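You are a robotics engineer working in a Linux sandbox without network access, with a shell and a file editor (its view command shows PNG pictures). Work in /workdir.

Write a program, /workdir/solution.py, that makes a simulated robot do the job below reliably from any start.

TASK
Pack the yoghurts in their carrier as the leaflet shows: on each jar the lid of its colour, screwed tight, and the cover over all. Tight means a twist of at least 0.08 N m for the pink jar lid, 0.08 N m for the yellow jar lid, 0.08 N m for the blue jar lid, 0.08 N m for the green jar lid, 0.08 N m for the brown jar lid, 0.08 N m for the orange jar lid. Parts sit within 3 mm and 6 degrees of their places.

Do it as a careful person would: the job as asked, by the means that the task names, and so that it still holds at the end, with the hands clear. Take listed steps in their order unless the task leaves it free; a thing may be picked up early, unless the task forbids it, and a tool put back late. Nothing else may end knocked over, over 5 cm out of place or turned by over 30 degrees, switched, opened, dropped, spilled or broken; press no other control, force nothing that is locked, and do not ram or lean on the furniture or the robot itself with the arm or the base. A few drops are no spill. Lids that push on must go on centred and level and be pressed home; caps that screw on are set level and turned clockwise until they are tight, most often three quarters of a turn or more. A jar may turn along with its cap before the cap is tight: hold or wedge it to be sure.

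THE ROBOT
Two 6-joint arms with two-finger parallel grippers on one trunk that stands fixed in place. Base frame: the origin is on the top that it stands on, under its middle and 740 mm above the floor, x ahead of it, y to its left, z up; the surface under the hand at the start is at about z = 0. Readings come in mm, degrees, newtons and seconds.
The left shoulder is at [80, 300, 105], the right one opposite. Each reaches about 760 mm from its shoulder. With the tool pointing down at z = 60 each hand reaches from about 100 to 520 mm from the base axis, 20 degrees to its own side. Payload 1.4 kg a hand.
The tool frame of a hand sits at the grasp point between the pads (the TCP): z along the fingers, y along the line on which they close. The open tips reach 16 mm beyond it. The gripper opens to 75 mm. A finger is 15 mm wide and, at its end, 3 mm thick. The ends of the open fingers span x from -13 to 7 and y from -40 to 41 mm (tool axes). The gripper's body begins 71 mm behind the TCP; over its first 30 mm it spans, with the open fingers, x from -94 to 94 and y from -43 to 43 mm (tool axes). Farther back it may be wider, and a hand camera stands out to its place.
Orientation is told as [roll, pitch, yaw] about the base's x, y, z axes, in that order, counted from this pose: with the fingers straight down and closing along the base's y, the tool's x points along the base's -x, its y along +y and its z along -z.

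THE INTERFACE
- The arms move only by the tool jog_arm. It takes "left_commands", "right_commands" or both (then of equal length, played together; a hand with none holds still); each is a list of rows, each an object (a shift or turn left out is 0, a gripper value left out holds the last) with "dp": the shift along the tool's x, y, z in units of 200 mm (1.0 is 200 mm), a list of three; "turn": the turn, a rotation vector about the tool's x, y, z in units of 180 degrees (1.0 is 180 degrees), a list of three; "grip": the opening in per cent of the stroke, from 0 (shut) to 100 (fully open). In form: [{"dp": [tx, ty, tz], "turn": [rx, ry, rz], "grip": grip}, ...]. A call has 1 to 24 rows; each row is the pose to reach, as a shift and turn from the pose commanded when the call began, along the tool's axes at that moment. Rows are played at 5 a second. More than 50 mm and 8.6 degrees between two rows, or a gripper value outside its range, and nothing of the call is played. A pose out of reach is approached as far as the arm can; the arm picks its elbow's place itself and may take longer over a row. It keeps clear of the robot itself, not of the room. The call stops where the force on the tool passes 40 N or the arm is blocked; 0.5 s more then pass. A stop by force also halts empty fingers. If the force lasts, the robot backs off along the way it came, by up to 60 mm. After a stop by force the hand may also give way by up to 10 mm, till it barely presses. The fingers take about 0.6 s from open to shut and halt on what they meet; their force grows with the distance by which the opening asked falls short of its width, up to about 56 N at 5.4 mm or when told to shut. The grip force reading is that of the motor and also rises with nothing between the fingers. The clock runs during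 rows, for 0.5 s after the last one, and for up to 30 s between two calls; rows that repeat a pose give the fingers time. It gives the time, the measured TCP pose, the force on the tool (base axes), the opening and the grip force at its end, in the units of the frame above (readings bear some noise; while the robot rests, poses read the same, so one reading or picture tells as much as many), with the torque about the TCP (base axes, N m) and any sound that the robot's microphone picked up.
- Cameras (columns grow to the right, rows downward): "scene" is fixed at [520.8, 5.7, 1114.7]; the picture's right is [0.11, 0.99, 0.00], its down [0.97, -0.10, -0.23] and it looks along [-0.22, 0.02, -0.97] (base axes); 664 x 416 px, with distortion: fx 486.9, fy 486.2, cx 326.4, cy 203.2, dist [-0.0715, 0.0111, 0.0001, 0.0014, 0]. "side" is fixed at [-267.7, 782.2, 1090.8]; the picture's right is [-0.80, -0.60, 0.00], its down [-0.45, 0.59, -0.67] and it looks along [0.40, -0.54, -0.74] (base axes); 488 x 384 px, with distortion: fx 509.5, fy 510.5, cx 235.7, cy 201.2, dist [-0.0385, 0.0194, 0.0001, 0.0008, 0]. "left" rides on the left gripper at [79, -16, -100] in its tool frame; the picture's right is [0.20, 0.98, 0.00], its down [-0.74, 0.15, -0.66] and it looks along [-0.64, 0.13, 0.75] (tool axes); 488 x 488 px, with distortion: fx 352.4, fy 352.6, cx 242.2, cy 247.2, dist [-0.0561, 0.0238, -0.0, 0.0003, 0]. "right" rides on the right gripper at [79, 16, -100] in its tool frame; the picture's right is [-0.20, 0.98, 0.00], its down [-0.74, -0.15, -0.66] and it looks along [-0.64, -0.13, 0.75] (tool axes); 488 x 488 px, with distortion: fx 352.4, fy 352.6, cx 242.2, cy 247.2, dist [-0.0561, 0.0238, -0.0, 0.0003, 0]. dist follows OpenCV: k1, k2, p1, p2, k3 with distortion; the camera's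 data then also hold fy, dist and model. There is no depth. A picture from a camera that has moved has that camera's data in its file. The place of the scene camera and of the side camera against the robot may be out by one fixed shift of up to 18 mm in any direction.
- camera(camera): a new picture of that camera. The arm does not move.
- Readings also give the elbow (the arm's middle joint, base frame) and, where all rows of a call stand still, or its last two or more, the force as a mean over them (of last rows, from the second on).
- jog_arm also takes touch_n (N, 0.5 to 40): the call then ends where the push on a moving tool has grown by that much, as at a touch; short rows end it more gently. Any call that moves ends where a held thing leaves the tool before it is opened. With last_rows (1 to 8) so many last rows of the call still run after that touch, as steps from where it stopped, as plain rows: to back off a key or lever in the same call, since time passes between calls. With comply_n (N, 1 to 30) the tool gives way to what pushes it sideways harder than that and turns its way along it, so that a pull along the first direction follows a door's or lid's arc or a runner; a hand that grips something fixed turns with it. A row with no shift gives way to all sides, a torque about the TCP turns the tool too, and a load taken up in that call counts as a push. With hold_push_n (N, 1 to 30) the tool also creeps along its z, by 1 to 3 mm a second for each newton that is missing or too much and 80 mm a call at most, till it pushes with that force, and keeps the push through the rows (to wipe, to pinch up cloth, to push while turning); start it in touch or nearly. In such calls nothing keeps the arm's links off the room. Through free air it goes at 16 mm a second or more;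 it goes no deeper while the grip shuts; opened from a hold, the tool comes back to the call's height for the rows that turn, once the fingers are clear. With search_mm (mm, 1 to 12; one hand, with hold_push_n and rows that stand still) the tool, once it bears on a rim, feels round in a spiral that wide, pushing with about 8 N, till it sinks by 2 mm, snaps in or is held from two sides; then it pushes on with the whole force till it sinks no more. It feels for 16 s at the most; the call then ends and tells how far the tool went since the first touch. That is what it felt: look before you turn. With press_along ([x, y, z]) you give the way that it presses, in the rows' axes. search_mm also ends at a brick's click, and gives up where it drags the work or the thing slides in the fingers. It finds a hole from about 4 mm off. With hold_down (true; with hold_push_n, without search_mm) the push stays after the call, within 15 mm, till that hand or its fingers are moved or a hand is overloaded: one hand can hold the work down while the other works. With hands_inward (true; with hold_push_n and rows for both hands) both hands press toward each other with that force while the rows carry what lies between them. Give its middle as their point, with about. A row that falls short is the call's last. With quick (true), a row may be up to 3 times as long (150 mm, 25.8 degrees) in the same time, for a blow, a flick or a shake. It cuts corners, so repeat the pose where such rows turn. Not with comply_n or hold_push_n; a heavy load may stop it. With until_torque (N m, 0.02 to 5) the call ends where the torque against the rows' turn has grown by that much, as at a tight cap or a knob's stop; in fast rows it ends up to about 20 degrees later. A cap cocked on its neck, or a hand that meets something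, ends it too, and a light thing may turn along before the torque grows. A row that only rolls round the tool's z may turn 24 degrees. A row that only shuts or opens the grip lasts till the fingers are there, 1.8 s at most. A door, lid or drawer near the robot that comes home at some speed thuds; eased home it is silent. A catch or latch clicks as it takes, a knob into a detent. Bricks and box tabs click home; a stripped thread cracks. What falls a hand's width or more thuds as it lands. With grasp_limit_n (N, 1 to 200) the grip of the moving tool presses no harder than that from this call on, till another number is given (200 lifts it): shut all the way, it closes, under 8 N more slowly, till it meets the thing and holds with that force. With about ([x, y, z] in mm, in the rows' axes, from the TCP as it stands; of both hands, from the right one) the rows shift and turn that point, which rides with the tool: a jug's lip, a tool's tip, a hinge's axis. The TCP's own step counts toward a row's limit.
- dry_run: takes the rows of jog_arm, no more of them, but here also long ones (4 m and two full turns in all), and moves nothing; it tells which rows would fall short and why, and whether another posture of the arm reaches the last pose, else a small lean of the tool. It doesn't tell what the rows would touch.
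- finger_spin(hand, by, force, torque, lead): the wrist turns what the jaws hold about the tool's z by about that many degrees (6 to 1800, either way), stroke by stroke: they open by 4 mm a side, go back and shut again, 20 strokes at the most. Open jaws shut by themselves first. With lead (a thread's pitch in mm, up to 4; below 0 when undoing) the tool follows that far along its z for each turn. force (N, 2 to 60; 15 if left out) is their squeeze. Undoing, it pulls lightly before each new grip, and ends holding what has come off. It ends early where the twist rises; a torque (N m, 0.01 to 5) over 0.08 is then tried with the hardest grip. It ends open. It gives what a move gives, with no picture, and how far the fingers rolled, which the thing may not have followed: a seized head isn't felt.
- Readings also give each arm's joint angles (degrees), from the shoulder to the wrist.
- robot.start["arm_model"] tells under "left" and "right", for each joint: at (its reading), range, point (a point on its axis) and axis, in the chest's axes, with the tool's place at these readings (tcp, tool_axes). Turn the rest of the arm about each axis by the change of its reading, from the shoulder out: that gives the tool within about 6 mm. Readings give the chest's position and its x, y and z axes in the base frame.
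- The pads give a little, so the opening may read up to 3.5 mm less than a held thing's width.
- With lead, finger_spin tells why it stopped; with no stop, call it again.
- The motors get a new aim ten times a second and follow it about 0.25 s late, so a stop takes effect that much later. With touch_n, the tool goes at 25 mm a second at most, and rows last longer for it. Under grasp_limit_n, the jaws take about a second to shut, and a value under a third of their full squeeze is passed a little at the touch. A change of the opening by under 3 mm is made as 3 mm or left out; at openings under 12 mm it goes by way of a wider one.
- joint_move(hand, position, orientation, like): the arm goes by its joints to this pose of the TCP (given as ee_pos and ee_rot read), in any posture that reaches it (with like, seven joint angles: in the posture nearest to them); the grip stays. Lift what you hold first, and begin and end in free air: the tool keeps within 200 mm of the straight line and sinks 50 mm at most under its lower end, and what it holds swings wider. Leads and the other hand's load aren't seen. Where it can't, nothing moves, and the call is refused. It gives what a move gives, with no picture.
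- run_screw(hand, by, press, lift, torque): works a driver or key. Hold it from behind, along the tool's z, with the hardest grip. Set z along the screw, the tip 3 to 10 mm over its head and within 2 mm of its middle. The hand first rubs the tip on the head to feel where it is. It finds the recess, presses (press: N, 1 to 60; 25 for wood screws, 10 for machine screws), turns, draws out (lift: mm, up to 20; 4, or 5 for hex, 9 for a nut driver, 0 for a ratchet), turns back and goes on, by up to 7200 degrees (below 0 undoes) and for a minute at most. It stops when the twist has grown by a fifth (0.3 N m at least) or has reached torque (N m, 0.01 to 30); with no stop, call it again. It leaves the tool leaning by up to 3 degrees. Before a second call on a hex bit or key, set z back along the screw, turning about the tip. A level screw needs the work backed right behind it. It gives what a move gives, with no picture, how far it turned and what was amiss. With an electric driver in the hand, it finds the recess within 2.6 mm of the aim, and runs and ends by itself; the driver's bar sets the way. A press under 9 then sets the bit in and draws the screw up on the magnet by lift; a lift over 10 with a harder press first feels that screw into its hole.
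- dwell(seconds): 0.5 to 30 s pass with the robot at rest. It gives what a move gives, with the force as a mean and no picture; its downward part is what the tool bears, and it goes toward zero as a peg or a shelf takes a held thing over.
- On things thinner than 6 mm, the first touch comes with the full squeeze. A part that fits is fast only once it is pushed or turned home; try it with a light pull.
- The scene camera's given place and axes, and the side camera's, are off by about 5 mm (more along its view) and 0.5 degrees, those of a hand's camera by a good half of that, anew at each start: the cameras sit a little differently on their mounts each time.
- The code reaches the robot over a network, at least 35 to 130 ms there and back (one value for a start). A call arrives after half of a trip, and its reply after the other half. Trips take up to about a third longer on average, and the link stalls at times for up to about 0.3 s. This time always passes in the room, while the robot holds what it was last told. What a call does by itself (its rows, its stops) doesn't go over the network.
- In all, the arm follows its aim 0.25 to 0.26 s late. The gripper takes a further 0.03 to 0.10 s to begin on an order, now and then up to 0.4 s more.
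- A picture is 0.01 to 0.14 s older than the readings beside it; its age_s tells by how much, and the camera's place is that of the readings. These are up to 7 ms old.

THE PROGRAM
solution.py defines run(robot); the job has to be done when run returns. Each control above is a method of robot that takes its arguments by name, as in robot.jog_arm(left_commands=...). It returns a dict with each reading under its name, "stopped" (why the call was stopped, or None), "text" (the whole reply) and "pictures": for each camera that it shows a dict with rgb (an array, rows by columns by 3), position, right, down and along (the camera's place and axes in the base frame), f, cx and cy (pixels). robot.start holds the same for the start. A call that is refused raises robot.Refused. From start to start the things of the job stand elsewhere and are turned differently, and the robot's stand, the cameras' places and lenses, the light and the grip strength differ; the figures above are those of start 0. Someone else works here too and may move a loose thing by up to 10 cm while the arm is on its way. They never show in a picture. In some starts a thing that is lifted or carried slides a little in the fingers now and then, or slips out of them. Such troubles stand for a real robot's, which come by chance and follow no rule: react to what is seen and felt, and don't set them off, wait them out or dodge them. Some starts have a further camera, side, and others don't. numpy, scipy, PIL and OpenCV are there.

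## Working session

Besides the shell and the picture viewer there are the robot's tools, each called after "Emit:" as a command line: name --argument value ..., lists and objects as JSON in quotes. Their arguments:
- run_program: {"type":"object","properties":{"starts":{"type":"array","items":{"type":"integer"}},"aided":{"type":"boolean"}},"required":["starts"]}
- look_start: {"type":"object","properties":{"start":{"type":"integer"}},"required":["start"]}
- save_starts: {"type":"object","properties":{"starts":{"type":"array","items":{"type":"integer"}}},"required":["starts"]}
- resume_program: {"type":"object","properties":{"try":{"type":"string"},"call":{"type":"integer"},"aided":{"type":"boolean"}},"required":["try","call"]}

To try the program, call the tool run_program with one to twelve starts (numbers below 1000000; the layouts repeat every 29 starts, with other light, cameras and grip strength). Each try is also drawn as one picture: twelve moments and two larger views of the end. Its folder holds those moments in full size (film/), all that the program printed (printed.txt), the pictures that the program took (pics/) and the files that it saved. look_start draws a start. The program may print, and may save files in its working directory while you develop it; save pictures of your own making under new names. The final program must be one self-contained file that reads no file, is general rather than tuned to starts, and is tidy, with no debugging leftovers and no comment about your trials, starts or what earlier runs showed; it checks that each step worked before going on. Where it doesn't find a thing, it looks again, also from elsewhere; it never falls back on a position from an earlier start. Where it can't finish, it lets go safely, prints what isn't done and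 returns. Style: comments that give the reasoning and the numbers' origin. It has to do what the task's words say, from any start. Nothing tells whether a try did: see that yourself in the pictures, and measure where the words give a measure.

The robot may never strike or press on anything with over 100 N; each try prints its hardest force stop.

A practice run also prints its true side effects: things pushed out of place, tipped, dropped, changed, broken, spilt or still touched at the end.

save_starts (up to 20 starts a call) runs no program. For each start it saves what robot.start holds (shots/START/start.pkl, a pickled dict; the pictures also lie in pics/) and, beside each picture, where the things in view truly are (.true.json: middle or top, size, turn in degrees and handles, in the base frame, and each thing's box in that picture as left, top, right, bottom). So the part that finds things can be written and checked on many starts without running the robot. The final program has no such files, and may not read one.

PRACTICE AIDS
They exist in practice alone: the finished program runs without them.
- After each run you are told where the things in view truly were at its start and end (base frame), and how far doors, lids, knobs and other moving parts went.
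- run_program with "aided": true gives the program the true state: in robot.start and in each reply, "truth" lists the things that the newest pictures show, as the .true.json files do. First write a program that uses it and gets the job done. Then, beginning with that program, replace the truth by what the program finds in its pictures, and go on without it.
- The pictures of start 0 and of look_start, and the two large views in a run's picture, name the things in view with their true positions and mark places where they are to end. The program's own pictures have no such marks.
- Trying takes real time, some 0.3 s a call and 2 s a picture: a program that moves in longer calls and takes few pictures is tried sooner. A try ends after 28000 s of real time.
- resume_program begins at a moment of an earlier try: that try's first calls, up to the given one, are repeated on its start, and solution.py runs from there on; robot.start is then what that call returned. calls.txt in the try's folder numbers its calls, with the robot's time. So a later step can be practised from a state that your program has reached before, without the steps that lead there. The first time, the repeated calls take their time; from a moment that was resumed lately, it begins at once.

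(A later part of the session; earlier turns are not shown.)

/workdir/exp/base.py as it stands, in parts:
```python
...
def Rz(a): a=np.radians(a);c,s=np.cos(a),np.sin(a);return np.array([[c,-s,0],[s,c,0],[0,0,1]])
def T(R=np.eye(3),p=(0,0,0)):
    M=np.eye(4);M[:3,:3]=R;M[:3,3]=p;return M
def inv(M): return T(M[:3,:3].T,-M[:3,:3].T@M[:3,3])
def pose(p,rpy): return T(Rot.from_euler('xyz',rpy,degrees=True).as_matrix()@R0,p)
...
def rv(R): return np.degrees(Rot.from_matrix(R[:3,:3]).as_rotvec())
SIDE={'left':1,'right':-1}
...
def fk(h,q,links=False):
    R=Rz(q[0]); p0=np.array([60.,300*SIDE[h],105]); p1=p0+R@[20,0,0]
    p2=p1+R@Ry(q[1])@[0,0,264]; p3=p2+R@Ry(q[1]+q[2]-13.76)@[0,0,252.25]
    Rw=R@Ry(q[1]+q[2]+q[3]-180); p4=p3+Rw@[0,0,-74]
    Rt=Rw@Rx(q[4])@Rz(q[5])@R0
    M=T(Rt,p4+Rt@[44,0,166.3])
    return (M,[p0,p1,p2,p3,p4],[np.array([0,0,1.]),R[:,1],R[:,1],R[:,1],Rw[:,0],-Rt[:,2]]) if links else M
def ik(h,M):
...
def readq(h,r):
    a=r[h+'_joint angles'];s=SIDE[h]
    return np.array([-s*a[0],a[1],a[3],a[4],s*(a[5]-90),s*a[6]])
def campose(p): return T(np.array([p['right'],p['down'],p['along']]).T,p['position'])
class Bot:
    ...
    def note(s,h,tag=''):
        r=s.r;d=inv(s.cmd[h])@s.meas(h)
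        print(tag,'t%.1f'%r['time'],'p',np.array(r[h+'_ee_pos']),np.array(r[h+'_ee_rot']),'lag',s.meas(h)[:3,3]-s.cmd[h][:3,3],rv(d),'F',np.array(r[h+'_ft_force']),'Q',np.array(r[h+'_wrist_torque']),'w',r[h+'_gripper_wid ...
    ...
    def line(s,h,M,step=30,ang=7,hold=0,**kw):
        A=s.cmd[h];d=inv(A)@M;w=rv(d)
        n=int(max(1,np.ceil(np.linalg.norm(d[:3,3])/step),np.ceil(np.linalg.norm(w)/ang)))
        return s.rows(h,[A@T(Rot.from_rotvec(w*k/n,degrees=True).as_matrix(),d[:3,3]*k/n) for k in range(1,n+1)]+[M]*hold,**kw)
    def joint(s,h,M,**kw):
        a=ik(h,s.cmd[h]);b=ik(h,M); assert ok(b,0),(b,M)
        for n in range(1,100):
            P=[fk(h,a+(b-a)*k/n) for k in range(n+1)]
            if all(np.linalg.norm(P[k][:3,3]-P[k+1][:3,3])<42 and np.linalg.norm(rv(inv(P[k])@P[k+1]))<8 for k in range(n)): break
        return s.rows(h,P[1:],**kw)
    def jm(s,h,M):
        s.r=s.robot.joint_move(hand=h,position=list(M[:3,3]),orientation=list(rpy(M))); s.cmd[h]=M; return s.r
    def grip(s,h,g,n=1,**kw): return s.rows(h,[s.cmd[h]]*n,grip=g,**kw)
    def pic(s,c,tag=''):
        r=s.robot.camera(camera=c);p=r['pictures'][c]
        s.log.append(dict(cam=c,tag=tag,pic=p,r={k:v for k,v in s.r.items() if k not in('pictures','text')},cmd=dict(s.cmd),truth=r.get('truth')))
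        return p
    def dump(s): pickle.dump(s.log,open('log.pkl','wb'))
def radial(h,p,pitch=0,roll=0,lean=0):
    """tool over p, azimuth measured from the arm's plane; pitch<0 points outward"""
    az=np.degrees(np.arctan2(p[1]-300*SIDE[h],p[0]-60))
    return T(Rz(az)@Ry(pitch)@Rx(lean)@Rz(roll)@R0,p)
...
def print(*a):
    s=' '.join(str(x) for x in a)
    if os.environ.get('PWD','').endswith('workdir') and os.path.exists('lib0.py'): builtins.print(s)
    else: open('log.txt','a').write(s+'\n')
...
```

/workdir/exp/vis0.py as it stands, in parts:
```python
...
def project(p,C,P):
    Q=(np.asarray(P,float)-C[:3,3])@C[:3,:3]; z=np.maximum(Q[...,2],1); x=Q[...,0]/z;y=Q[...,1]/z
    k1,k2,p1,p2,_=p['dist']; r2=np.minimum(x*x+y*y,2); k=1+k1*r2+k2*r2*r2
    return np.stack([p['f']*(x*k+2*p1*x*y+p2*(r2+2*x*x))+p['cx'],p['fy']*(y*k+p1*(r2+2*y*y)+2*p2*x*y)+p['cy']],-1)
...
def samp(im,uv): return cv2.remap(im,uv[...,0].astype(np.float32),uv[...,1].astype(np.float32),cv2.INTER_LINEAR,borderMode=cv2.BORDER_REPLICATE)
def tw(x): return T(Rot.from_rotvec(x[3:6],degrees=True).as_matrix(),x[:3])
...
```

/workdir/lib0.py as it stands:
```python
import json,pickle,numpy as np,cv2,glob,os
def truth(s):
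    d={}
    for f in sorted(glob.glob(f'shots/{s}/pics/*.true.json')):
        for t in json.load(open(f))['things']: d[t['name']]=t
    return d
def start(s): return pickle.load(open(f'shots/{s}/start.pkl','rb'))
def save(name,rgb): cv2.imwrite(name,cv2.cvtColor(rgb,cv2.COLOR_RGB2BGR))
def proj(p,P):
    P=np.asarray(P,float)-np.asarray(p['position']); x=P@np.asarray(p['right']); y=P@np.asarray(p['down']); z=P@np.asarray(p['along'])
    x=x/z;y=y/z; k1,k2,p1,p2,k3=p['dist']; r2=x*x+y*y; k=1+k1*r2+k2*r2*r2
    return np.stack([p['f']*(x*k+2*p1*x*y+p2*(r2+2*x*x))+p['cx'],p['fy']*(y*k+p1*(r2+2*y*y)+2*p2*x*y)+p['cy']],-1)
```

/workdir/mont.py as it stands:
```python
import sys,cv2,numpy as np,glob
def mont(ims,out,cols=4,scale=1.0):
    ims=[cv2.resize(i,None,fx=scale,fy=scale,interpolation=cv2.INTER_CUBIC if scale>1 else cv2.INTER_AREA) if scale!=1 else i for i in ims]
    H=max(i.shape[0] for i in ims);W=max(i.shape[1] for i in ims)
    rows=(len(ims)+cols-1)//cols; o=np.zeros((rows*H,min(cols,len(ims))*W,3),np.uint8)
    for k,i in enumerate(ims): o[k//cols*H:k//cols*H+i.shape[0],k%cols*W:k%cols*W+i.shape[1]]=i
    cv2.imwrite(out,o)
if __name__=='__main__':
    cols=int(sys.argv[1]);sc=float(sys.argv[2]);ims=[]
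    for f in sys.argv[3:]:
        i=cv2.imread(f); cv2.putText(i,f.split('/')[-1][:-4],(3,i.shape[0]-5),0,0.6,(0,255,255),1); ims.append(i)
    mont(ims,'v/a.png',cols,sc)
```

```bash
cd /workdir; cat > t4.py <<'E'
exec(open('exp/base.py').read());exec(open('exp/vis0.py').read())
D=pickle.load(open('cal.pkl','rb'))
def grav(h,q):
    M,p,ax=fk(h,q,True)
    ms=[((p[1]+p[2])/2,1.3),((p[2]+p[3])/2,1.0),((p[3]+p[4])/2,.6),((M@[-40,0,-115,1])[:3],.9)]
    first=[None,0,1,2,3,3]; piv=[p[0],p[1],p[2],p[3],p[4],p[4]]
    return np.array([0]+[sum(np.cross(c-piv[j],[0,0,-9.81e-3*m])@ax[j] for c,m in ms[first[j]:]) for j in range(1,6)])
for h in SIDE:
    d=[x for x in D if x['h']==h and x['med']<.25 and x['good'].sum()>105 and x['Tc'][0,3]!=364]
    for x in d: x['g']=grav(h,x['q'])
    for name,sig in (('offs',[1,0,0,0]),('offs+mount',[1,1,0,0]),('+sag',[1,1,1,0]),('+sag+scale',[1,1,1,1])):
        S=np.r_[[2.*sig[0]]*6,[3*sig[1]]*3,[.4*sig[1]]*3,[.3*sig[2]]*6,[.02*sig[3]]*6,[3,3,1,3,3,1.]]+1e-6
        def err(z):
            x_=z*S;o=[]
            for x in d:
                k=24 if x['Tc'][0,3]<400 else 27
                q=x['q']+x_[:6]+x_[12:18]*x['g']+x_[18:24]*(x['q']-[-45*SIDE[h],20,75,75,0,0])
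                Cw=fk(h,q)@tw(x_[6:12])@x['mount']; Tc=T(p=[x_[k],x_[k+1],0])@x['Tc']@T(Rz(x_[k+2]))
                A=Cw@inv(x['mount']);B=Tc@x['C']@inv(x['mount'])
                o.append(np.r_[B[:3,3]-A[:3,3],rv(B@inv(A))])
            return np.array(o)
        r=least_squares(lambda z:np.r_[(err(z)/[.5,.5,.5,.15,.15,.15]).ravel(),z],np.zeros(30))
        e=err(r.x);x_=r.x*S;print(h,name,'rms',np.sqrt((e**2).mean(0)),'\n   off',x_[:6],'mount',x_[6:12],'sag',x_[12:18],'scale',x_[18:24]*100,'car',x_[24:])
    print(np.c_[e,[x['g'] for x in d]])
E
python3 t4.py
```

```text
left offs rms [2.35 1.39 1.03 0.14 0.26 0.18] 
   off [-0.05  1.03  0.12  1.62  1.98 -0.76] mount [-0. -0. -0.  0. -0.  0.] sag [-0. -0.  0. -0.  0.  0.] scale [-0.  0. -0. -0.  0. -0.] car [-4.96  4.9   0.83 -7.52  3.1   0.86]
left offs+mount rms [0.56 0.73 0.53 0.1  0.13 0.18] 
   off [ 0.13  0.64 -0.59  2.74  1.86 -1.6 ] mount [-3.57 -1.93  5.34  0.07 -0.14  0.09] sag [ 0.  0.  0. -0.  0.  0.] scale [-0.  0.  0. -0. -0. -0.] car [-5.52  4.53  0.05 -5.45  4.2   0.19]
left +sag rms [0.53 0.73 0.52 0.1  0.12 0.18] 
   off [ 0.13  0.57 -1.52  2.8   1.85 -1.62] mount [-3.55 -1.95  5.81  0.06 -0.12  0.09] sag [-0.    0.01  0.15  0.16  0.16  0.  ] scale [-0. -0.  0. -0. -0. -0.] car [-5.39  4.46  0.04 -5.36  4.12  0.18]
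left +sag+scale rms [0.55 0.71 0.52 0.09 0.11 0.17] 
   off [ 0.17  0.36 -1.23  2.75  1.85 -1.63] mount [-3.62 -1.85  5.37  0.06 -0.11  0.09] sag [-0.    0.06  0.07  0.09  0.01 -0.02] scale [-0.6  -0.81 -0.03 -0.35 -0.44 -0.05] car [-4.65  4.13  0.08 -5.05  3.66  0.08]
[[ 0.4   0.13  0.95  0.13 -0.09  0.23  0.    7.52  5.17  0.27  0.08  0.01]
 [ 0.08  0.31 -0.6   0.16 -0.16  0.2   0.    8.33  5.09  0.15 -0.09  0.  ]
 [-0.63 -1.37 -0.08  0.06 -0.02 -0.27  0.    6.42  5.35  0.41 -0.07  0.01]
 [ 1.1   0.29 -0.58 -0.09  0.21  0.02  0.    7.34  5.09  0.25 -0.15  0.01]
 [-0.96 -0.37 -0.69  0.06 -0.1  -0.3   0.    6.85  5.09  0.31 -0.14  0.01]
 [ 0.07  0.26 -0.05  0.02  0.01 -0.03  0.    6.06  5.18  0.34  0.02 -0.  ]
 [ 0.18  0.85  0.17  0.09 -0.13  0.18  0.    6.99  5.1   0.26 -0.09  0.  ]
 [ 0.64 -0.76  1.    0.05 -0.08  0.1   0.    7.81  4.97  0.11  0.16 -0.01]
 [ 0.1   1.01 -0.1  -0.06  0.07  0.1   0.    7.88  5.12  0.26 -0.07  0.  ]
 [-0.84 -0.46 -0.38 -0.11 -0.15 -0.21  0.    4.97  5.05  0.41 -0.   -0.01]
 [-0.16 -1.05  0.42  0.15  0.09 -0.13  0.    6.78  5.03  0.16  0.14 -0.01]
 [ 0.11  0.78 -0.28 -0.07  0.11  0.02  0.    6.13  5.39  0.44  0.17 -0.01]
 [ 0.18  0.17  0.18  0.01 -0.1   0.09  0.    5.89  5.36  0.42 -0.   -0.01]]
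right offs rms [0.68 0.63 0.54 0.15 0.16 0.11] 
   off [ 0.94  0.53 -0.74 -3.34 -0.15 -0.21] mount [ 0. -0.  0. -0.  0. -0.] sag [ 0.  0.  0.  0.  0. -0.] scale [-0.  0. -0.  0. -0.  0.] car [ 0.   -0.    0.   13.09  8.99  1.4 ]
right offs+mount rms [0.47 0.44 0.53 0.1  0.13 0.11] 
   off [ 1.02  0.42 -0.7  -3.29 -0.28 -0.3 ] mount [ 0.9  -0.3   0.3  -0.16  0.01  0.02] sag [-0.  0.  0.  0. -0.  0.] scale [ 0.  0. -0.  0. -0.  0.] car [ 0.    0.   -0.   12.41  8.42  1.36]
right +sag rms [0.51 0.49 0.5  0.08 0.12 0.11] 
   off [ 1.05 -0.26 -0.47 -3.35 -0.29 -0.37] mount [ 0.94 -0.31  0.43 -0.15 -0.01  0.02] sag [ 0.    0.05  0.02 -0.03  0.11 -0.01] scale [ 0. -0. -0.  0. -0.  0.] car [ 0.   -0.   -0.   11.51  7.69  1.33]
right +sag+scale rms [0.41 0.4  0.52 0.09 0.11 0.13] 
   off [ 1.05 -1.19 -0.41 -3.4  -0.27 -0.31] mount [ 0.94 -0.18  1.72 -0.16 -0.03  0.01] sag [ 0.    0.06  0.18 -0.03  0.01  0.  ] scale [ 1.52 -0.61 -1.52 -1.19 -0.09  0.01] car [ 0.   -0.    0.    9.06  5.5   1.38]
[[-0.39  0.91  0.4  -0.13 -0.17  0.14  0.    6.61  5.13  0.31 -0.07  0.01]
 [ 0.14 -0.08 -0.77  0.02  0.14 -0.04  0.    7.26  5.3   0.42  0.02  0.01]
 [ 0.09 -0.17 -0.63  0.06  0.04 -0.09  0.    8.8   5.14  0.33  0.04  0.  ]
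 [-0.11 -0.44  0.72  0.03 -0.07  0.15  0.    8.35  5.23  0.39 -0.06  0.01]
 [ 0.83 -0.51  0.62  0.03 -0.07 -0.21  0.    8.85  4.93  0.25 -0.08  0.01]
 [-0.02 -0.26  0.36  0.05  0.    0.09  0.    8.58  4.93  0.28 -0.12  0.01]
 [-0.03 -0.12 -0.1   0.07  0.06 -0.11  0.    8.12  5.03  0.34  0.04 -0.  ]
 [-0.63  0.07 -0.58 -0.06 -0.18 -0.15  0.    8.73  4.93  0.15  0.01 -0.  ]
 [-0.5   0.4  -0.34 -0.2  -0.1   0.02  0.    8.94  5.14  0.25 -0.02 -0.01]
 [ 0.37  0.06  0.2   0.04  0.09  0.17  0.    6.14  5.36  0.43 -0.08 -0.01]]
```

```bash
cd /workdir; cat > exp/e3.py <<'E'
def run(robot):
    b=Bot(robot)
    homes={h:pose([380,296*SIDE[h],190],[0,-15,0]) for h in SIDE}
    for h in SIDE: b.line(h,pose([397,296*SIDE[h],150],[0,-3,0])); b.jm(h,homes[h])
    L=radial('left',np.array([265,150,230.]),-72); b.joint('left',L)
    C=campose(b.pic('left','x')); print(C)
    for yaw,g in ((-36,100),(-36,66),(54,66),(54,100),(10,100),(144,100),(100,100)):
        M=pose([345,-85,120],[0,0,yaw]); print(ik('right',M))
        b.joint('right',M,grip=g); b.grip('right',g,2); b.pic('left','g%d_%d'%(yaw,g)); b.note('right')
    b.joint('right',homes['right'])
    for g in (100,80,66,50,30,0):
        b.grip('right',g,2); b.note('right'); b.pic('right','f%d'%g)
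    b.dump()
E
cat exp/base.py exp/e3.py > solution.py; python3 -c "
exec(open('exp/base.py').read())
print(ik('left',radial('left',np.array([265,150,230.]),-72)))
for y in (-36,54,10,144,100): print(ik('right',pose([345,-85,120],[0,0,y])))"
```

```text
[-36.19 -55.11 137.94  25.16  -0.    -0.  ]
[ 30.54  22.31  78.94  78.75   0.   -66.54]
[38.87 29.06 69.12 81.82  0.   15.13]
[ 34.14  28.38  70.13  81.48   0.   -24.14]
[ 44.    16.39  86.91  76.7    0.   100.  ]
[42.97 23.95 76.62 79.43  0.   57.03]
```

Emit:
run_program --starts '[16]'

```text
start 16: the program ran to its end; ended at 41 s after 40 calls; force stops 0; side effects: none; picture: runs/006_start16/film.png
truly, at the start (base frame, mm): yoghurt carrier middle [362.0, 26.0, 30.0], turned -90.0 degrees; pink yoghurt jar middle [205.0, 202.0, 50.0], turned -118.0 degrees; yellow yoghurt jar middle [540.0, -327.0, 50.0], turned 165.0 degrees; blue yoghurt jar middle [203.0, -2.0, 50.0], turned 109.0 degrees; green yoghurt jar middle [483.0, -151.0, 50.0], turned -65.0 degrees; brown yoghurt jar middle [143.0, 362.0, 25.0], turned 97.0 degrees; orange yoghurt jar middle [586.0, -254.0, 41.0], turned 64.0 degrees; carrier cover middle [442.0, 298.0, 56.0], turned -90.0 degrees; pink jar lid middle [549.0, 27.0, 18.0], turned -119.0 degrees; yellow jar lid middle [247.0, -341.0, 20.0], turned 134.0 degrees; blue jar lid middle [163.0, -93.0, 8.0], turned 37.0 degrees; green jar lid middle [372.0, -244.0, 20.0], turned -90.0 degrees; brown jar lid middle [402.0, -324.0, 20.0], turned -33.0 degrees; orange jar lid middle [247.0, -137.0, 20.0], turned 166.0 degrees; jar board middle [372.0, 26.0, 6.0], turned -90.0 degrees; yoghurt leaflet middle [701.0, 244.0, 133.0], turned -90.0 degrees
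truly, at the end (base frame, mm): yoghurt carrier middle [362.0, 26.0, 30.0], turned -90.0 degrees; pink yoghurt jar middle [205.0, 202.0, 50.0], turned -118.0 degrees; yellow yoghurt jar middle [540.0, -327.0, 50.0], turned 165.0 degrees; blue yoghurt jar middle [203.0, -2.0, 50.0], turned 109.0 degrees; green yoghurt jar middle [483.0, -151.0, 50.0], turned -65.0 degrees; brown yoghurt jar middle [143.0, 362.0, 25.0], turned 97.0 degrees; orange yoghurt jar middle [586.0, -254.0, 41.0], turned 64.0 degrees; carrier cover middle [442.0, 298.0, 56.0], turned -90.0 degrees; pink jar lid middle [549.0, 27.0, 18.0], turned -119.0 degrees; yellow jar lid middle [247.0, -341.0, 20.0], turned 134.0 degrees; blue jar lid middle [163.0, -93.0, 8.0], turned 37.0 degrees; green jar lid middle [372.0, -244.0, 20.0], turned -90.0 degrees; brown jar lid middle [402.0, -324.0, 20.0], turned -33.0 degrees; orange jar lid middle [247.0, -137.0, 20.0], turned 166.0 degrees; jar board middle [372.0, 26.0, 6.0], turned -90.0 degrees; carton leaflet middle [701.0, -192.0, 133.0], turned -90.0 degrees
```

```bash
cd /workdir; cat runs/006_start16/log.txt | cut -c1-200 | tail -6; cat > t5.py <<'E'
exec(open('exp/base.py').read());exec(open('exp/vis0.py').read())
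from mont import mont
L=pickle.load(open('runs/006_start16/log.pkl','rb'))
off={'left':[ 0.13,0.64,-0.59,2.74,1.86,-1.6],'right':[ 1.02,0.42,-0.7,-3.29,-0.28,-0.3]}
ims=[]
for l in [L[1],L[2],L[3],L[6]]:
    r=l['r'];p=l['pic'];Ml=pose(r['left_ee_pos'],r['left_ee_rot'])
    C=T(p=[5.4,-4.3,0])@fk('left',readq('left',r)+off['left'])@tw(np.array([-3.57,-1.93,5.34,0.07,-0.14,0.09]))@inv(Ml)@campose(p)
    M=T(p=[428,17,0])@inv(T(Rz(1.36),[12.4,8.4,0]))@T(p=[-428,-17,0])@fk('right',readq('right',r)+off['right'])
    a,z=np.meshgrid(np.arange(-140,140,.4),np.arange(-300,40,.4))
    side='-36' in l['tag'] or '144' in l['tag']
    side=abs((inv(M)@C)[1,3])>abs((inv(M)@C)[0,3])
    P=np.stack([a,0*a,z],-1) if side else np.stack([0*a,a,z],-1)
    im=samp(p['rgb'],project(p,C,P@M[:3,:3].T+M[:3,3]))[...,::-1]; im=(255*(im/255.)**.55).astype(np.uint8).copy()
    for k in range(-140,140,20): cv2.line(im,(int((k+140)/.4),0),(int((k+140)/.4),850),(0,0,255) if k==0 else (0,200,0),1); cv2.putText(im,str(k),(int((k+140)/.4)+2,845),0,.4,(0,0,255))
    for k in range(-300,40,20): cv2.line(im,(0,int((k+300)/.4)),(700,int((k+300)/.4)),(0,0,255) if k==0 else (0,200,0),1); cv2.putText(im,str(k),(2,int((k+300)/.4)-2),0,.4,(0,0,255))
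    print(l['tag'],side,(inv(M)@C)[:3,3]); ims.append(im)
mont(ims,'v/a.png',2)
E
python3 t5.py
```

```text
 t34.0 p [ 380.7 -296.3  189.4] [ -0.3 -14.7   0.6] lag [ 0.7 -0.3 -0.6] [ 0.15  0.3  -0.58] F [ 1.5  0.4 -0.1] Q [-0.03  0.    0.04] w 74.9 0.1  
 t35.4 p [ 379.8 -296.3  189.9] [ -0.2 -14.8   0.4] lag [-0.2 -0.3 -0.1] [ 0.1   0.2  -0.39] F [ 0.6  0.5 -0.2] Q [0.02 0.02 0.06] w 60.2 0.0  
 t36.8 p [ 379.8 -296.3  189.9] [ -0.2 -14.8   0.2] lag [-0.2 -0.3 -0.1] [ 0.15  0.2  -0.19] F [ 1.  -0.5  1. ] Q [-0.02  0.03  0.05] w 49.9 0.1  
 t38.2 p [ 379.4 -296.1  189.9] [ -0.2 -14.7   0.3] lag [-0.6 -0.1 -0.1] [ 0.12  0.3  -0.29] F [-0.2  0.1 -0.6] Q [-0.02 -0.02  0.02] w 38.1 0.0  
 t39.6 p [ 379.4 -295.9  189.9] [  0.  -14.8   0.2] lag [-0.6  0.1 -0.1] [-0.05  0.2  -0.19] F [0.9 0.3 1.5] Q [ 0.03  0.01 -0.01] w 23.0 0.0  
 t41.0 p [ 379.2 -296.   190.1] [  0.  -14.7   0.3] lag [-0.8 -0.   0.1] [-0.08  0.3  -0.29] F [-0.1  0.7 -1. ] Q [-0.01  0.02 -0.04] w 0.0 40.6  
g-36_100 False [305.12 129.72 -65.49]
g-36_66 False [304.97 130.04 -64.77]
g54_66 True [-125.37  305.16  -62.27]
g144_100 False [-306.44 -124.09  -58.2 ]
```

View /workdir/v/a.png

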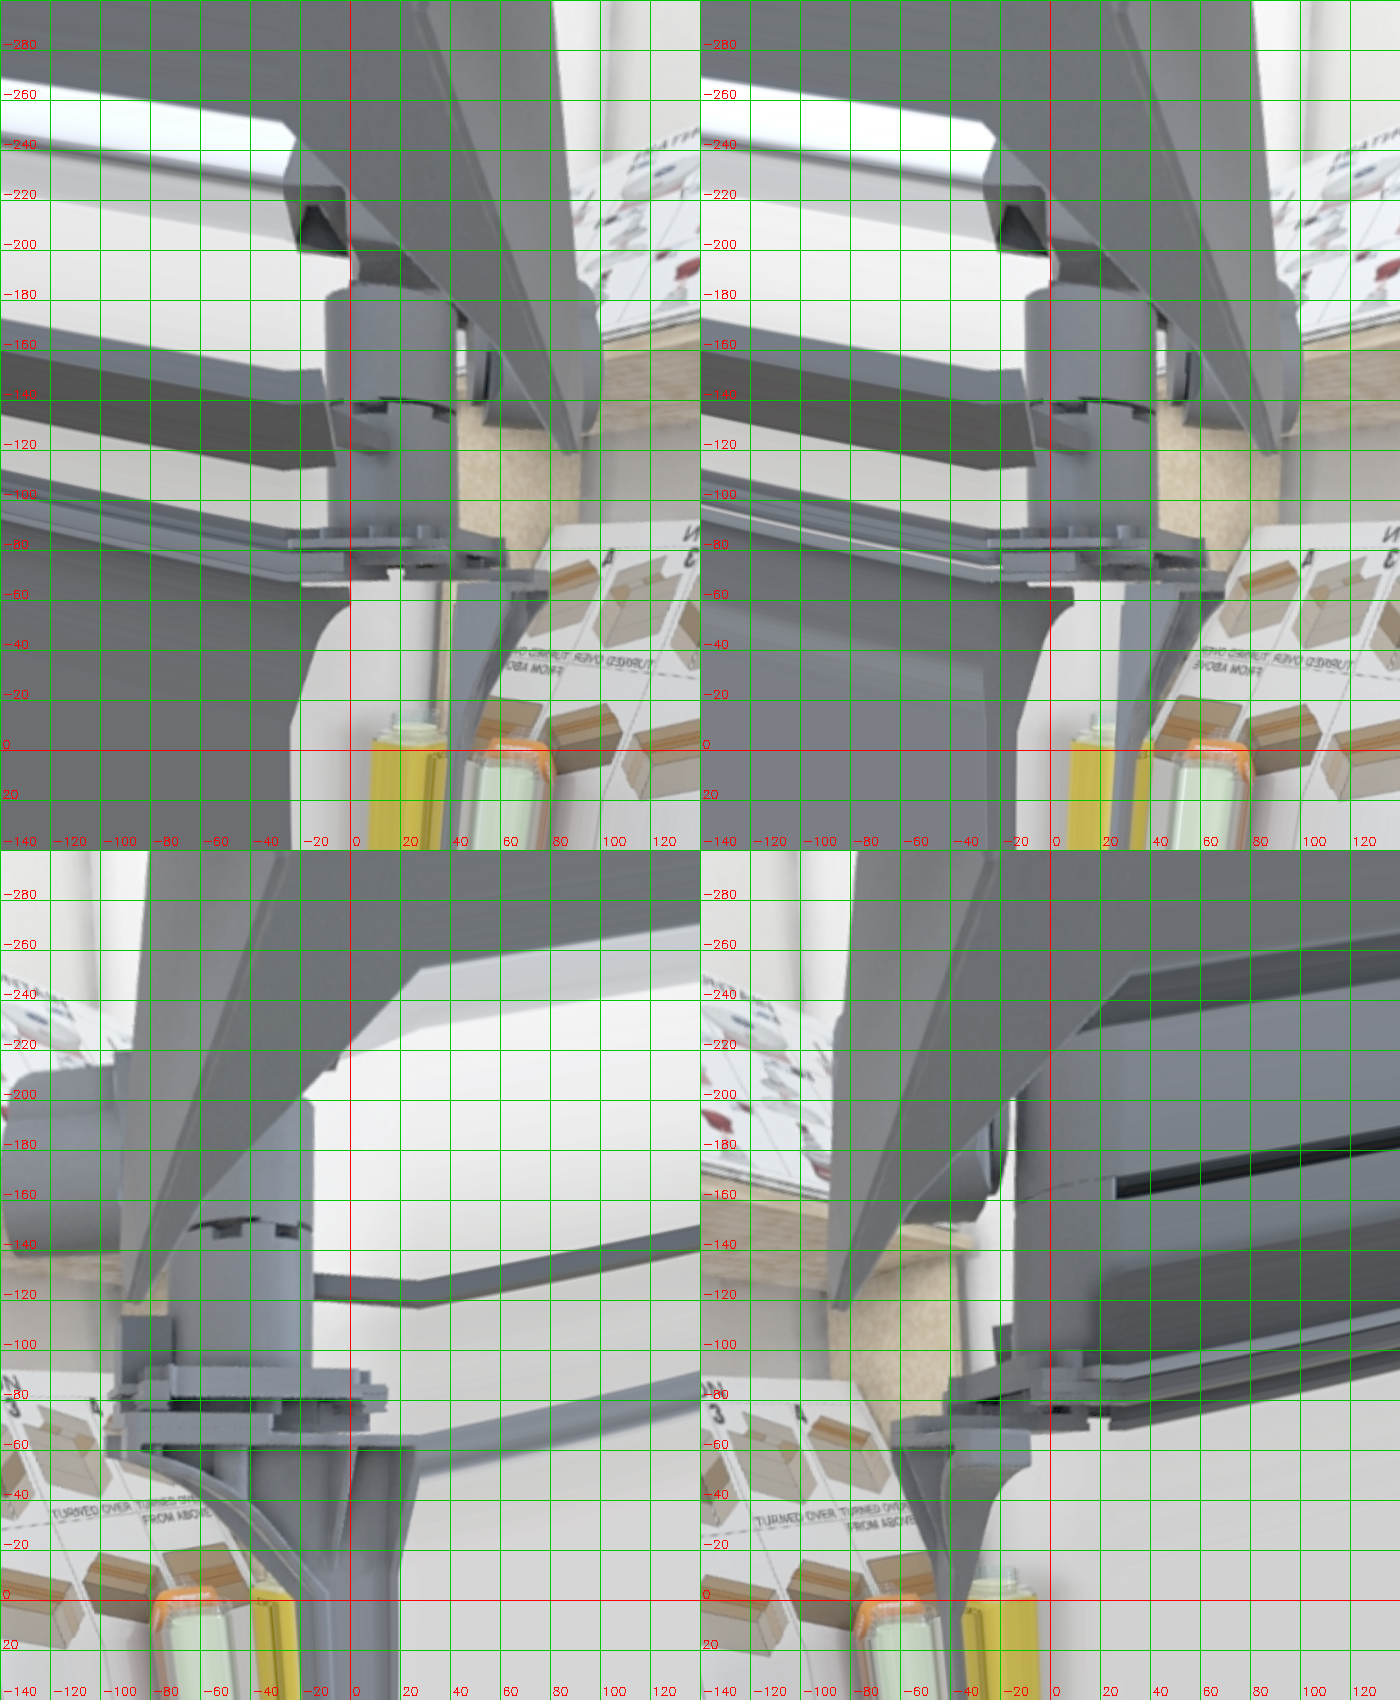

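```bash
cd /workdir; cat > exp/e3.py <<'E'
def run(robot):
    b=Bot(robot)
    homes={h:pose([380,296*SIDE[h],190],[0,-15,0]) for h in SIDE}
    for h in SIDE: b.line(h,pose([397,296*SIDE[h],150],[0,-3,0])); b.jm(h,homes[h])
    L=radial('left',np.array([235,110,170.]),-64); b.joint('left',L)
    C=campose(b.pic('left','x')); d=C[:3,:3]@[0,-.4,1]; P=C[:3,3]+d*270; az=np.degrees(np.arctan2(d[1],d[0])); print(P,az)
    for yaw,g in ((az,100),(az+90,66),(az+180,66),(az+180,100)):
        M=pose([P[0],P[1],110],[0,0,yaw]); print(ik('right',M))
        b.joint('right',M,grip=g); b.grip('right',g,2); b.pic('left','g%d_%d'%(yaw,g)); b.note('right')
    b.dump()
E
cat exp/base.py exp/e3.py > solution.py; python3 -c "
exec(open('exp/base.py').read())
L=pickle.load(open('runs/006_start16/log.pkl','rb'))[0];r=L['r']
m=inv(pose(r['left_ee_pos'],r['left_ee_rot']))@campose(L['pic'])
M=radial('left',np.array([235,110,170.]),-64);print(ik('left',M));C=M@m;d=C[:3,:3]@[0,-.4,1]; P=C[:3,3]+d*270; az=np.degrees(np.arctan2(d[1],d[0])); print(C[:3,3],P,az)
for y in (0,90,180): print(ik('right',pose([P[0],P[1],110],[0,0,az+y])))"
```

```text
[-47.35 -51.46 144.85  22.61   0.     0.  ]
[138.03 191.63 141.76] [346.98  -7.47 106.27] -43.61641657336725
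[ 39.43  32.42  66.23  81.35   0.   -83.05]
[45.63 45.73 44.03 90.24  0.    0.75]
[51.69 32.08 66.77 81.15  0.   84.7 ]
```

```bash
cd /workdir; sed -i 's/d\*270/d*250/; s/P\[1\],110\]/P[1],100]/' exp/e3.py; cat exp/base.py exp/e3.py > solution.py
```

```text
(no output)
```

Emit:
run_program --starts '[16]' --aided true

```text
start 16: the program crashed; ended at 10 s after 9 calls; force stops 0; side effects: none; picture: runs/007_start16/film.png
truly, at the start (base frame, mm): yoghurt carrier middle [362.0, 26.0, 30.0], turned -90.0 degrees; pink yoghurt jar middle [205.0, 202.0, 50.0], turned -118.0 degrees; yellow yoghurt jar middle [540.0, -327.0, 50.0], turned 165.0 degrees; blue yoghurt jar middle [203.0, -2.0, 50.0], turned 109.0 degrees; green yoghurt jar middle [483.0, -151.0, 50.0], turned -65.0 degrees; brown yoghurt jar middle [143.0, 362.0, 25.0], turned 97.0 degrees; orange yoghurt jar middle [586.0, -254.0, 41.0], turned 64.0 degrees; carrier cover middle [442.0, 298.0, 56.0], turned -90.0 degrees; pink jar lid middle [549.0, 27.0, 18.0], turned -119.0 degrees; yellow jar lid middle [247.0, -341.0, 20.0], turned 134.0 degrees; blue jar lid middle [163.0, -93.0, 8.0], turned 37.0 degrees; green jar lid middle [372.0, -244.0, 20.0], turned -90.0 degrees; brown jar lid middle [402.0, -324.0, 20.0], turned -33.0 degrees; orange jar lid middle [247.0, -137.0, 20.0], turned 166.0 degrees; jar board middle [372.0, 26.0, 6.0], turned -90.0 degrees; yoghurt leaflet middle [701.0, 244.0, 133.0], turned -90.0 degrees
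truly, at the end (base frame, mm): yoghurt carrier middle [362.0, 26.0, 30.0], turned -90.0 degrees; pink yoghurt jar middle [205.0, 202.0, 50.0], turned -118.0 degrees; yellow yoghurt jar middle [540.0, -327.0, 50.0], turned 165.0 degrees; blue yoghurt jar middle [203.0, -2.0, 50.0], turned 109.0 degrees; green yoghurt jar middle [483.0, -151.0, 50.0], turned -65.0 degrees; brown yoghurt jar middle [143.0, 362.0, 25.0], turned 97.0 degrees; orange yoghurt jar middle [586.0, -254.0, 41.0], turned 64.0 degrees; carrier cover middle [442.0, 298.0, 56.0], turned -90.0 degrees; pink jar lid middle [549.0, 27.0, 18.0], turned -119.0 degrees; yellow jar lid middle [247.0, -341.0, 20.0], turned 134.0 degrees; blue jar lid middle [163.0, -93.0, 8.0], turned 37.0 degrees; green jar lid middle [372.0, -244.0, 20.0], turned -90.0 degrees; brown jar lid middle [402.0, -324.0, 20.0], turned -33.0 degrees; orange jar lid middle [247.0, -137.0, 20.0], turned 166.0 degrees; jar board middle [372.0, 26.0, 6.0], turned -90.0 degrees; carton leaflet middle [701.0, -192.0, 133.0], turned -90.0 degrees
Traceback (most recent call last):
  File "solution.py", line 94, in run
    b.joint('right',M,grip=g); b.grip('right',g,2); b.pic('left','g%d_%d'%(yaw,g)); b.note('right')
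    ~~~~~~~^^^^^^^^^^^^^^^^^^
  File "solution.py", line 60, in joint
    a=ik(h,s.cmd[h]);b=ik(h,M); assert ok(b,0),(b,M)
                                       ~~^^^^^
AssertionError: (array([48.16, 46.23, 45.48, 88.29,  0.  , -1.1 ]), array([[ -0.68,  -0.73,   0.  , 335.09],
       [ -0.73,   0.68,   0.  ,   8.5 ],
       [  0.  ,   0.  ,  -1.  , 100.  ],
       [  0.  ,   0.  ,   0.  ,   1.  ]]))
```

```bash
cd /workdir; sed -i 's/006_start16/007_start16/; s/\[L\[1\],L\[2\],L\[3\],L\[6\]\]/[L[1],L[2],L[3]]/; s/-300,40/-220,40/g; s/k+300/k+220/g; s/,845)/,645)/; s/-140,140/-120,120/g; s/k+140/k+120/g; s/v\/a.png.,2/v\/a.png'"'"',3/' t5.py; python3 t5.py
```

```text
Traceback (most recent call last):
  File "/workdir/t5.py", line 3, in <module>
    L=pickle.load(open('runs/007_start16/log.pkl','rb'))
                  ~~~~^^^^^^^^^^^^^^^^^^^^^^^^^^^^^^^^^
FileNotFoundError: [Errno 2] No such file or directory: 'runs/007_start16/log.pkl'
```

View /workdir/v/a.png

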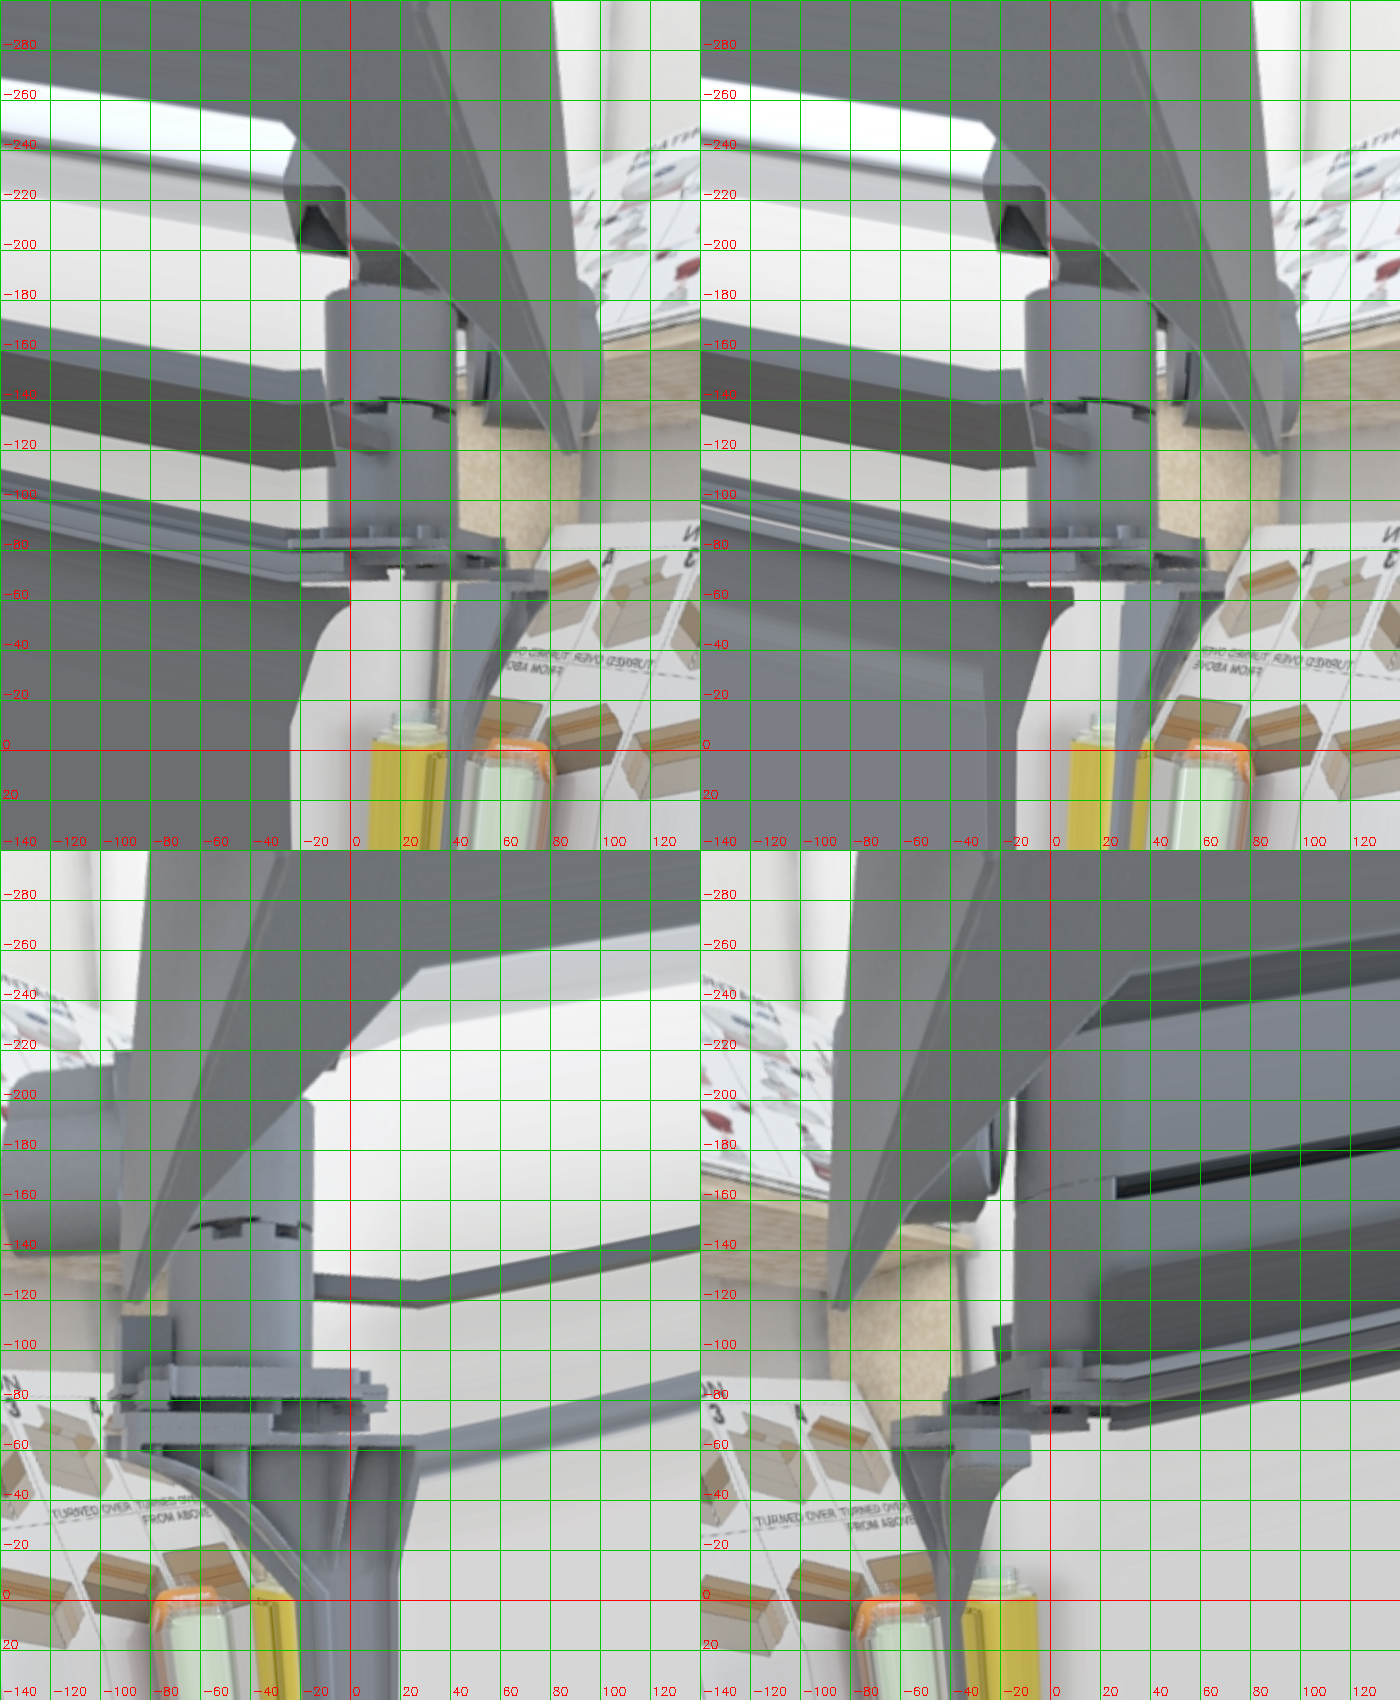

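```bash
cd /workdir; sed -i 's/d\*250/d*262/; s/P\[1\],100\]/P[1],92]/; s/(az,100),(az+90,66),(az+180,66),(az+180,100)/(az+90,66),(az+180,66),(az+180,0)/' exp/e3.py; cat exp/base.py exp/e3.py > solution.py; sed -i 's/007_start16/008_start16/' t5.py
```

```text
(no output)
```

Emit:
run_program --starts '[16]' --aided true

```text
start 16: the program ran to its end; ended at 16 s after 15 calls; force stops 0; side effects: none; picture: runs/008_start16/film.png
truly, at the start (base frame, mm): yoghurt carrier middle [362.0, 26.0, 30.0], turned -90.0 degrees; pink yoghurt jar middle [205.0, 202.0, 50.0], turned -118.0 degrees; yellow yoghurt jar middle [540.0, -327.0, 50.0], turned 165.0 degrees; blue yoghurt jar middle [203.0, -2.0, 50.0], turned 109.0 degrees; green yoghurt jar middle [483.0, -151.0, 50.0], turned -65.0 degrees; brown yoghurt jar middle [143.0, 362.0, 25.0], turned 97.0 degrees; orange yoghurt jar middle [586.0, -254.0, 41.0], turned 64.0 degrees; carrier cover middle [442.0, 298.0, 56.0], turned -90.0 degrees; pink jar lid middle [549.0, 27.0, 18.0], turned -119.0 degrees; yellow jar lid middle [247.0, -341.0, 20.0], turned 134.0 degrees; blue jar lid middle [163.0, -93.0, 8.0], turned 37.0 degrees; green jar lid middle [372.0, -244.0, 20.0], turned -90.0 degrees; brown jar lid middle [402.0, -324.0, 20.0], turned -33.0 degrees; orange jar lid middle [247.0, -137.0, 20.0], turned 166.0 degrees; jar board middle [372.0, 26.0, 6.0], turned -90.0 degrees; yoghurt leaflet middle [701.0, 244.0, 133.0], turned -90.0 degrees
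truly, at the end (base frame, mm): yoghurt carrier middle [362.0, 26.0, 30.0], turned -90.0 degrees; pink yoghurt jar middle [205.0, 202.0, 50.0], turned -118.0 degrees; yellow yoghurt jar middle [540.0, -327.0, 50.0], turned 165.0 degrees; blue yoghurt jar middle [203.0, -2.0, 50.0], turned 109.0 degrees; green yoghurt jar middle [483.0, -151.0, 50.0], turned -65.0 degrees; brown yoghurt jar middle [143.0, 362.0, 25.0], turned 97.0 degrees; orange yoghurt jar middle [586.0, -254.0, 41.0], turned 64.0 degrees; carrier cover middle [442.0, 298.0, 56.0], turned -90.0 degrees; pink jar lid middle [549.0, 27.0, 18.0], turned -119.0 degrees; yellow jar lid middle [247.0, -341.0, 20.0], turned 134.0 degrees; blue jar lid middle [163.0, -93.0, 8.0], turned 37.0 degrees; green jar lid middle [372.0, -244.0, 20.0], turned -90.0 degrees; brown jar lid middle [402.0, -324.0, 20.0], turned -33.0 degrees; orange jar lid middle [247.0, -137.0, 20.0], turned 166.0 degrees; jar board middle [372.0, 26.0, 6.0], turned -90.0 degrees; carton leaflet middle [701.0, -192.0, 133.0], turned -90.0 degrees
```

```bash
cd /workdir; python3 t5.py
```

```text
g46_66 True [ -5.01 260.28 -50.61]
g136_66 False [-259.32    0.84  -49.41]
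g136_0 False [-260.11    0.03  -48.59]
```

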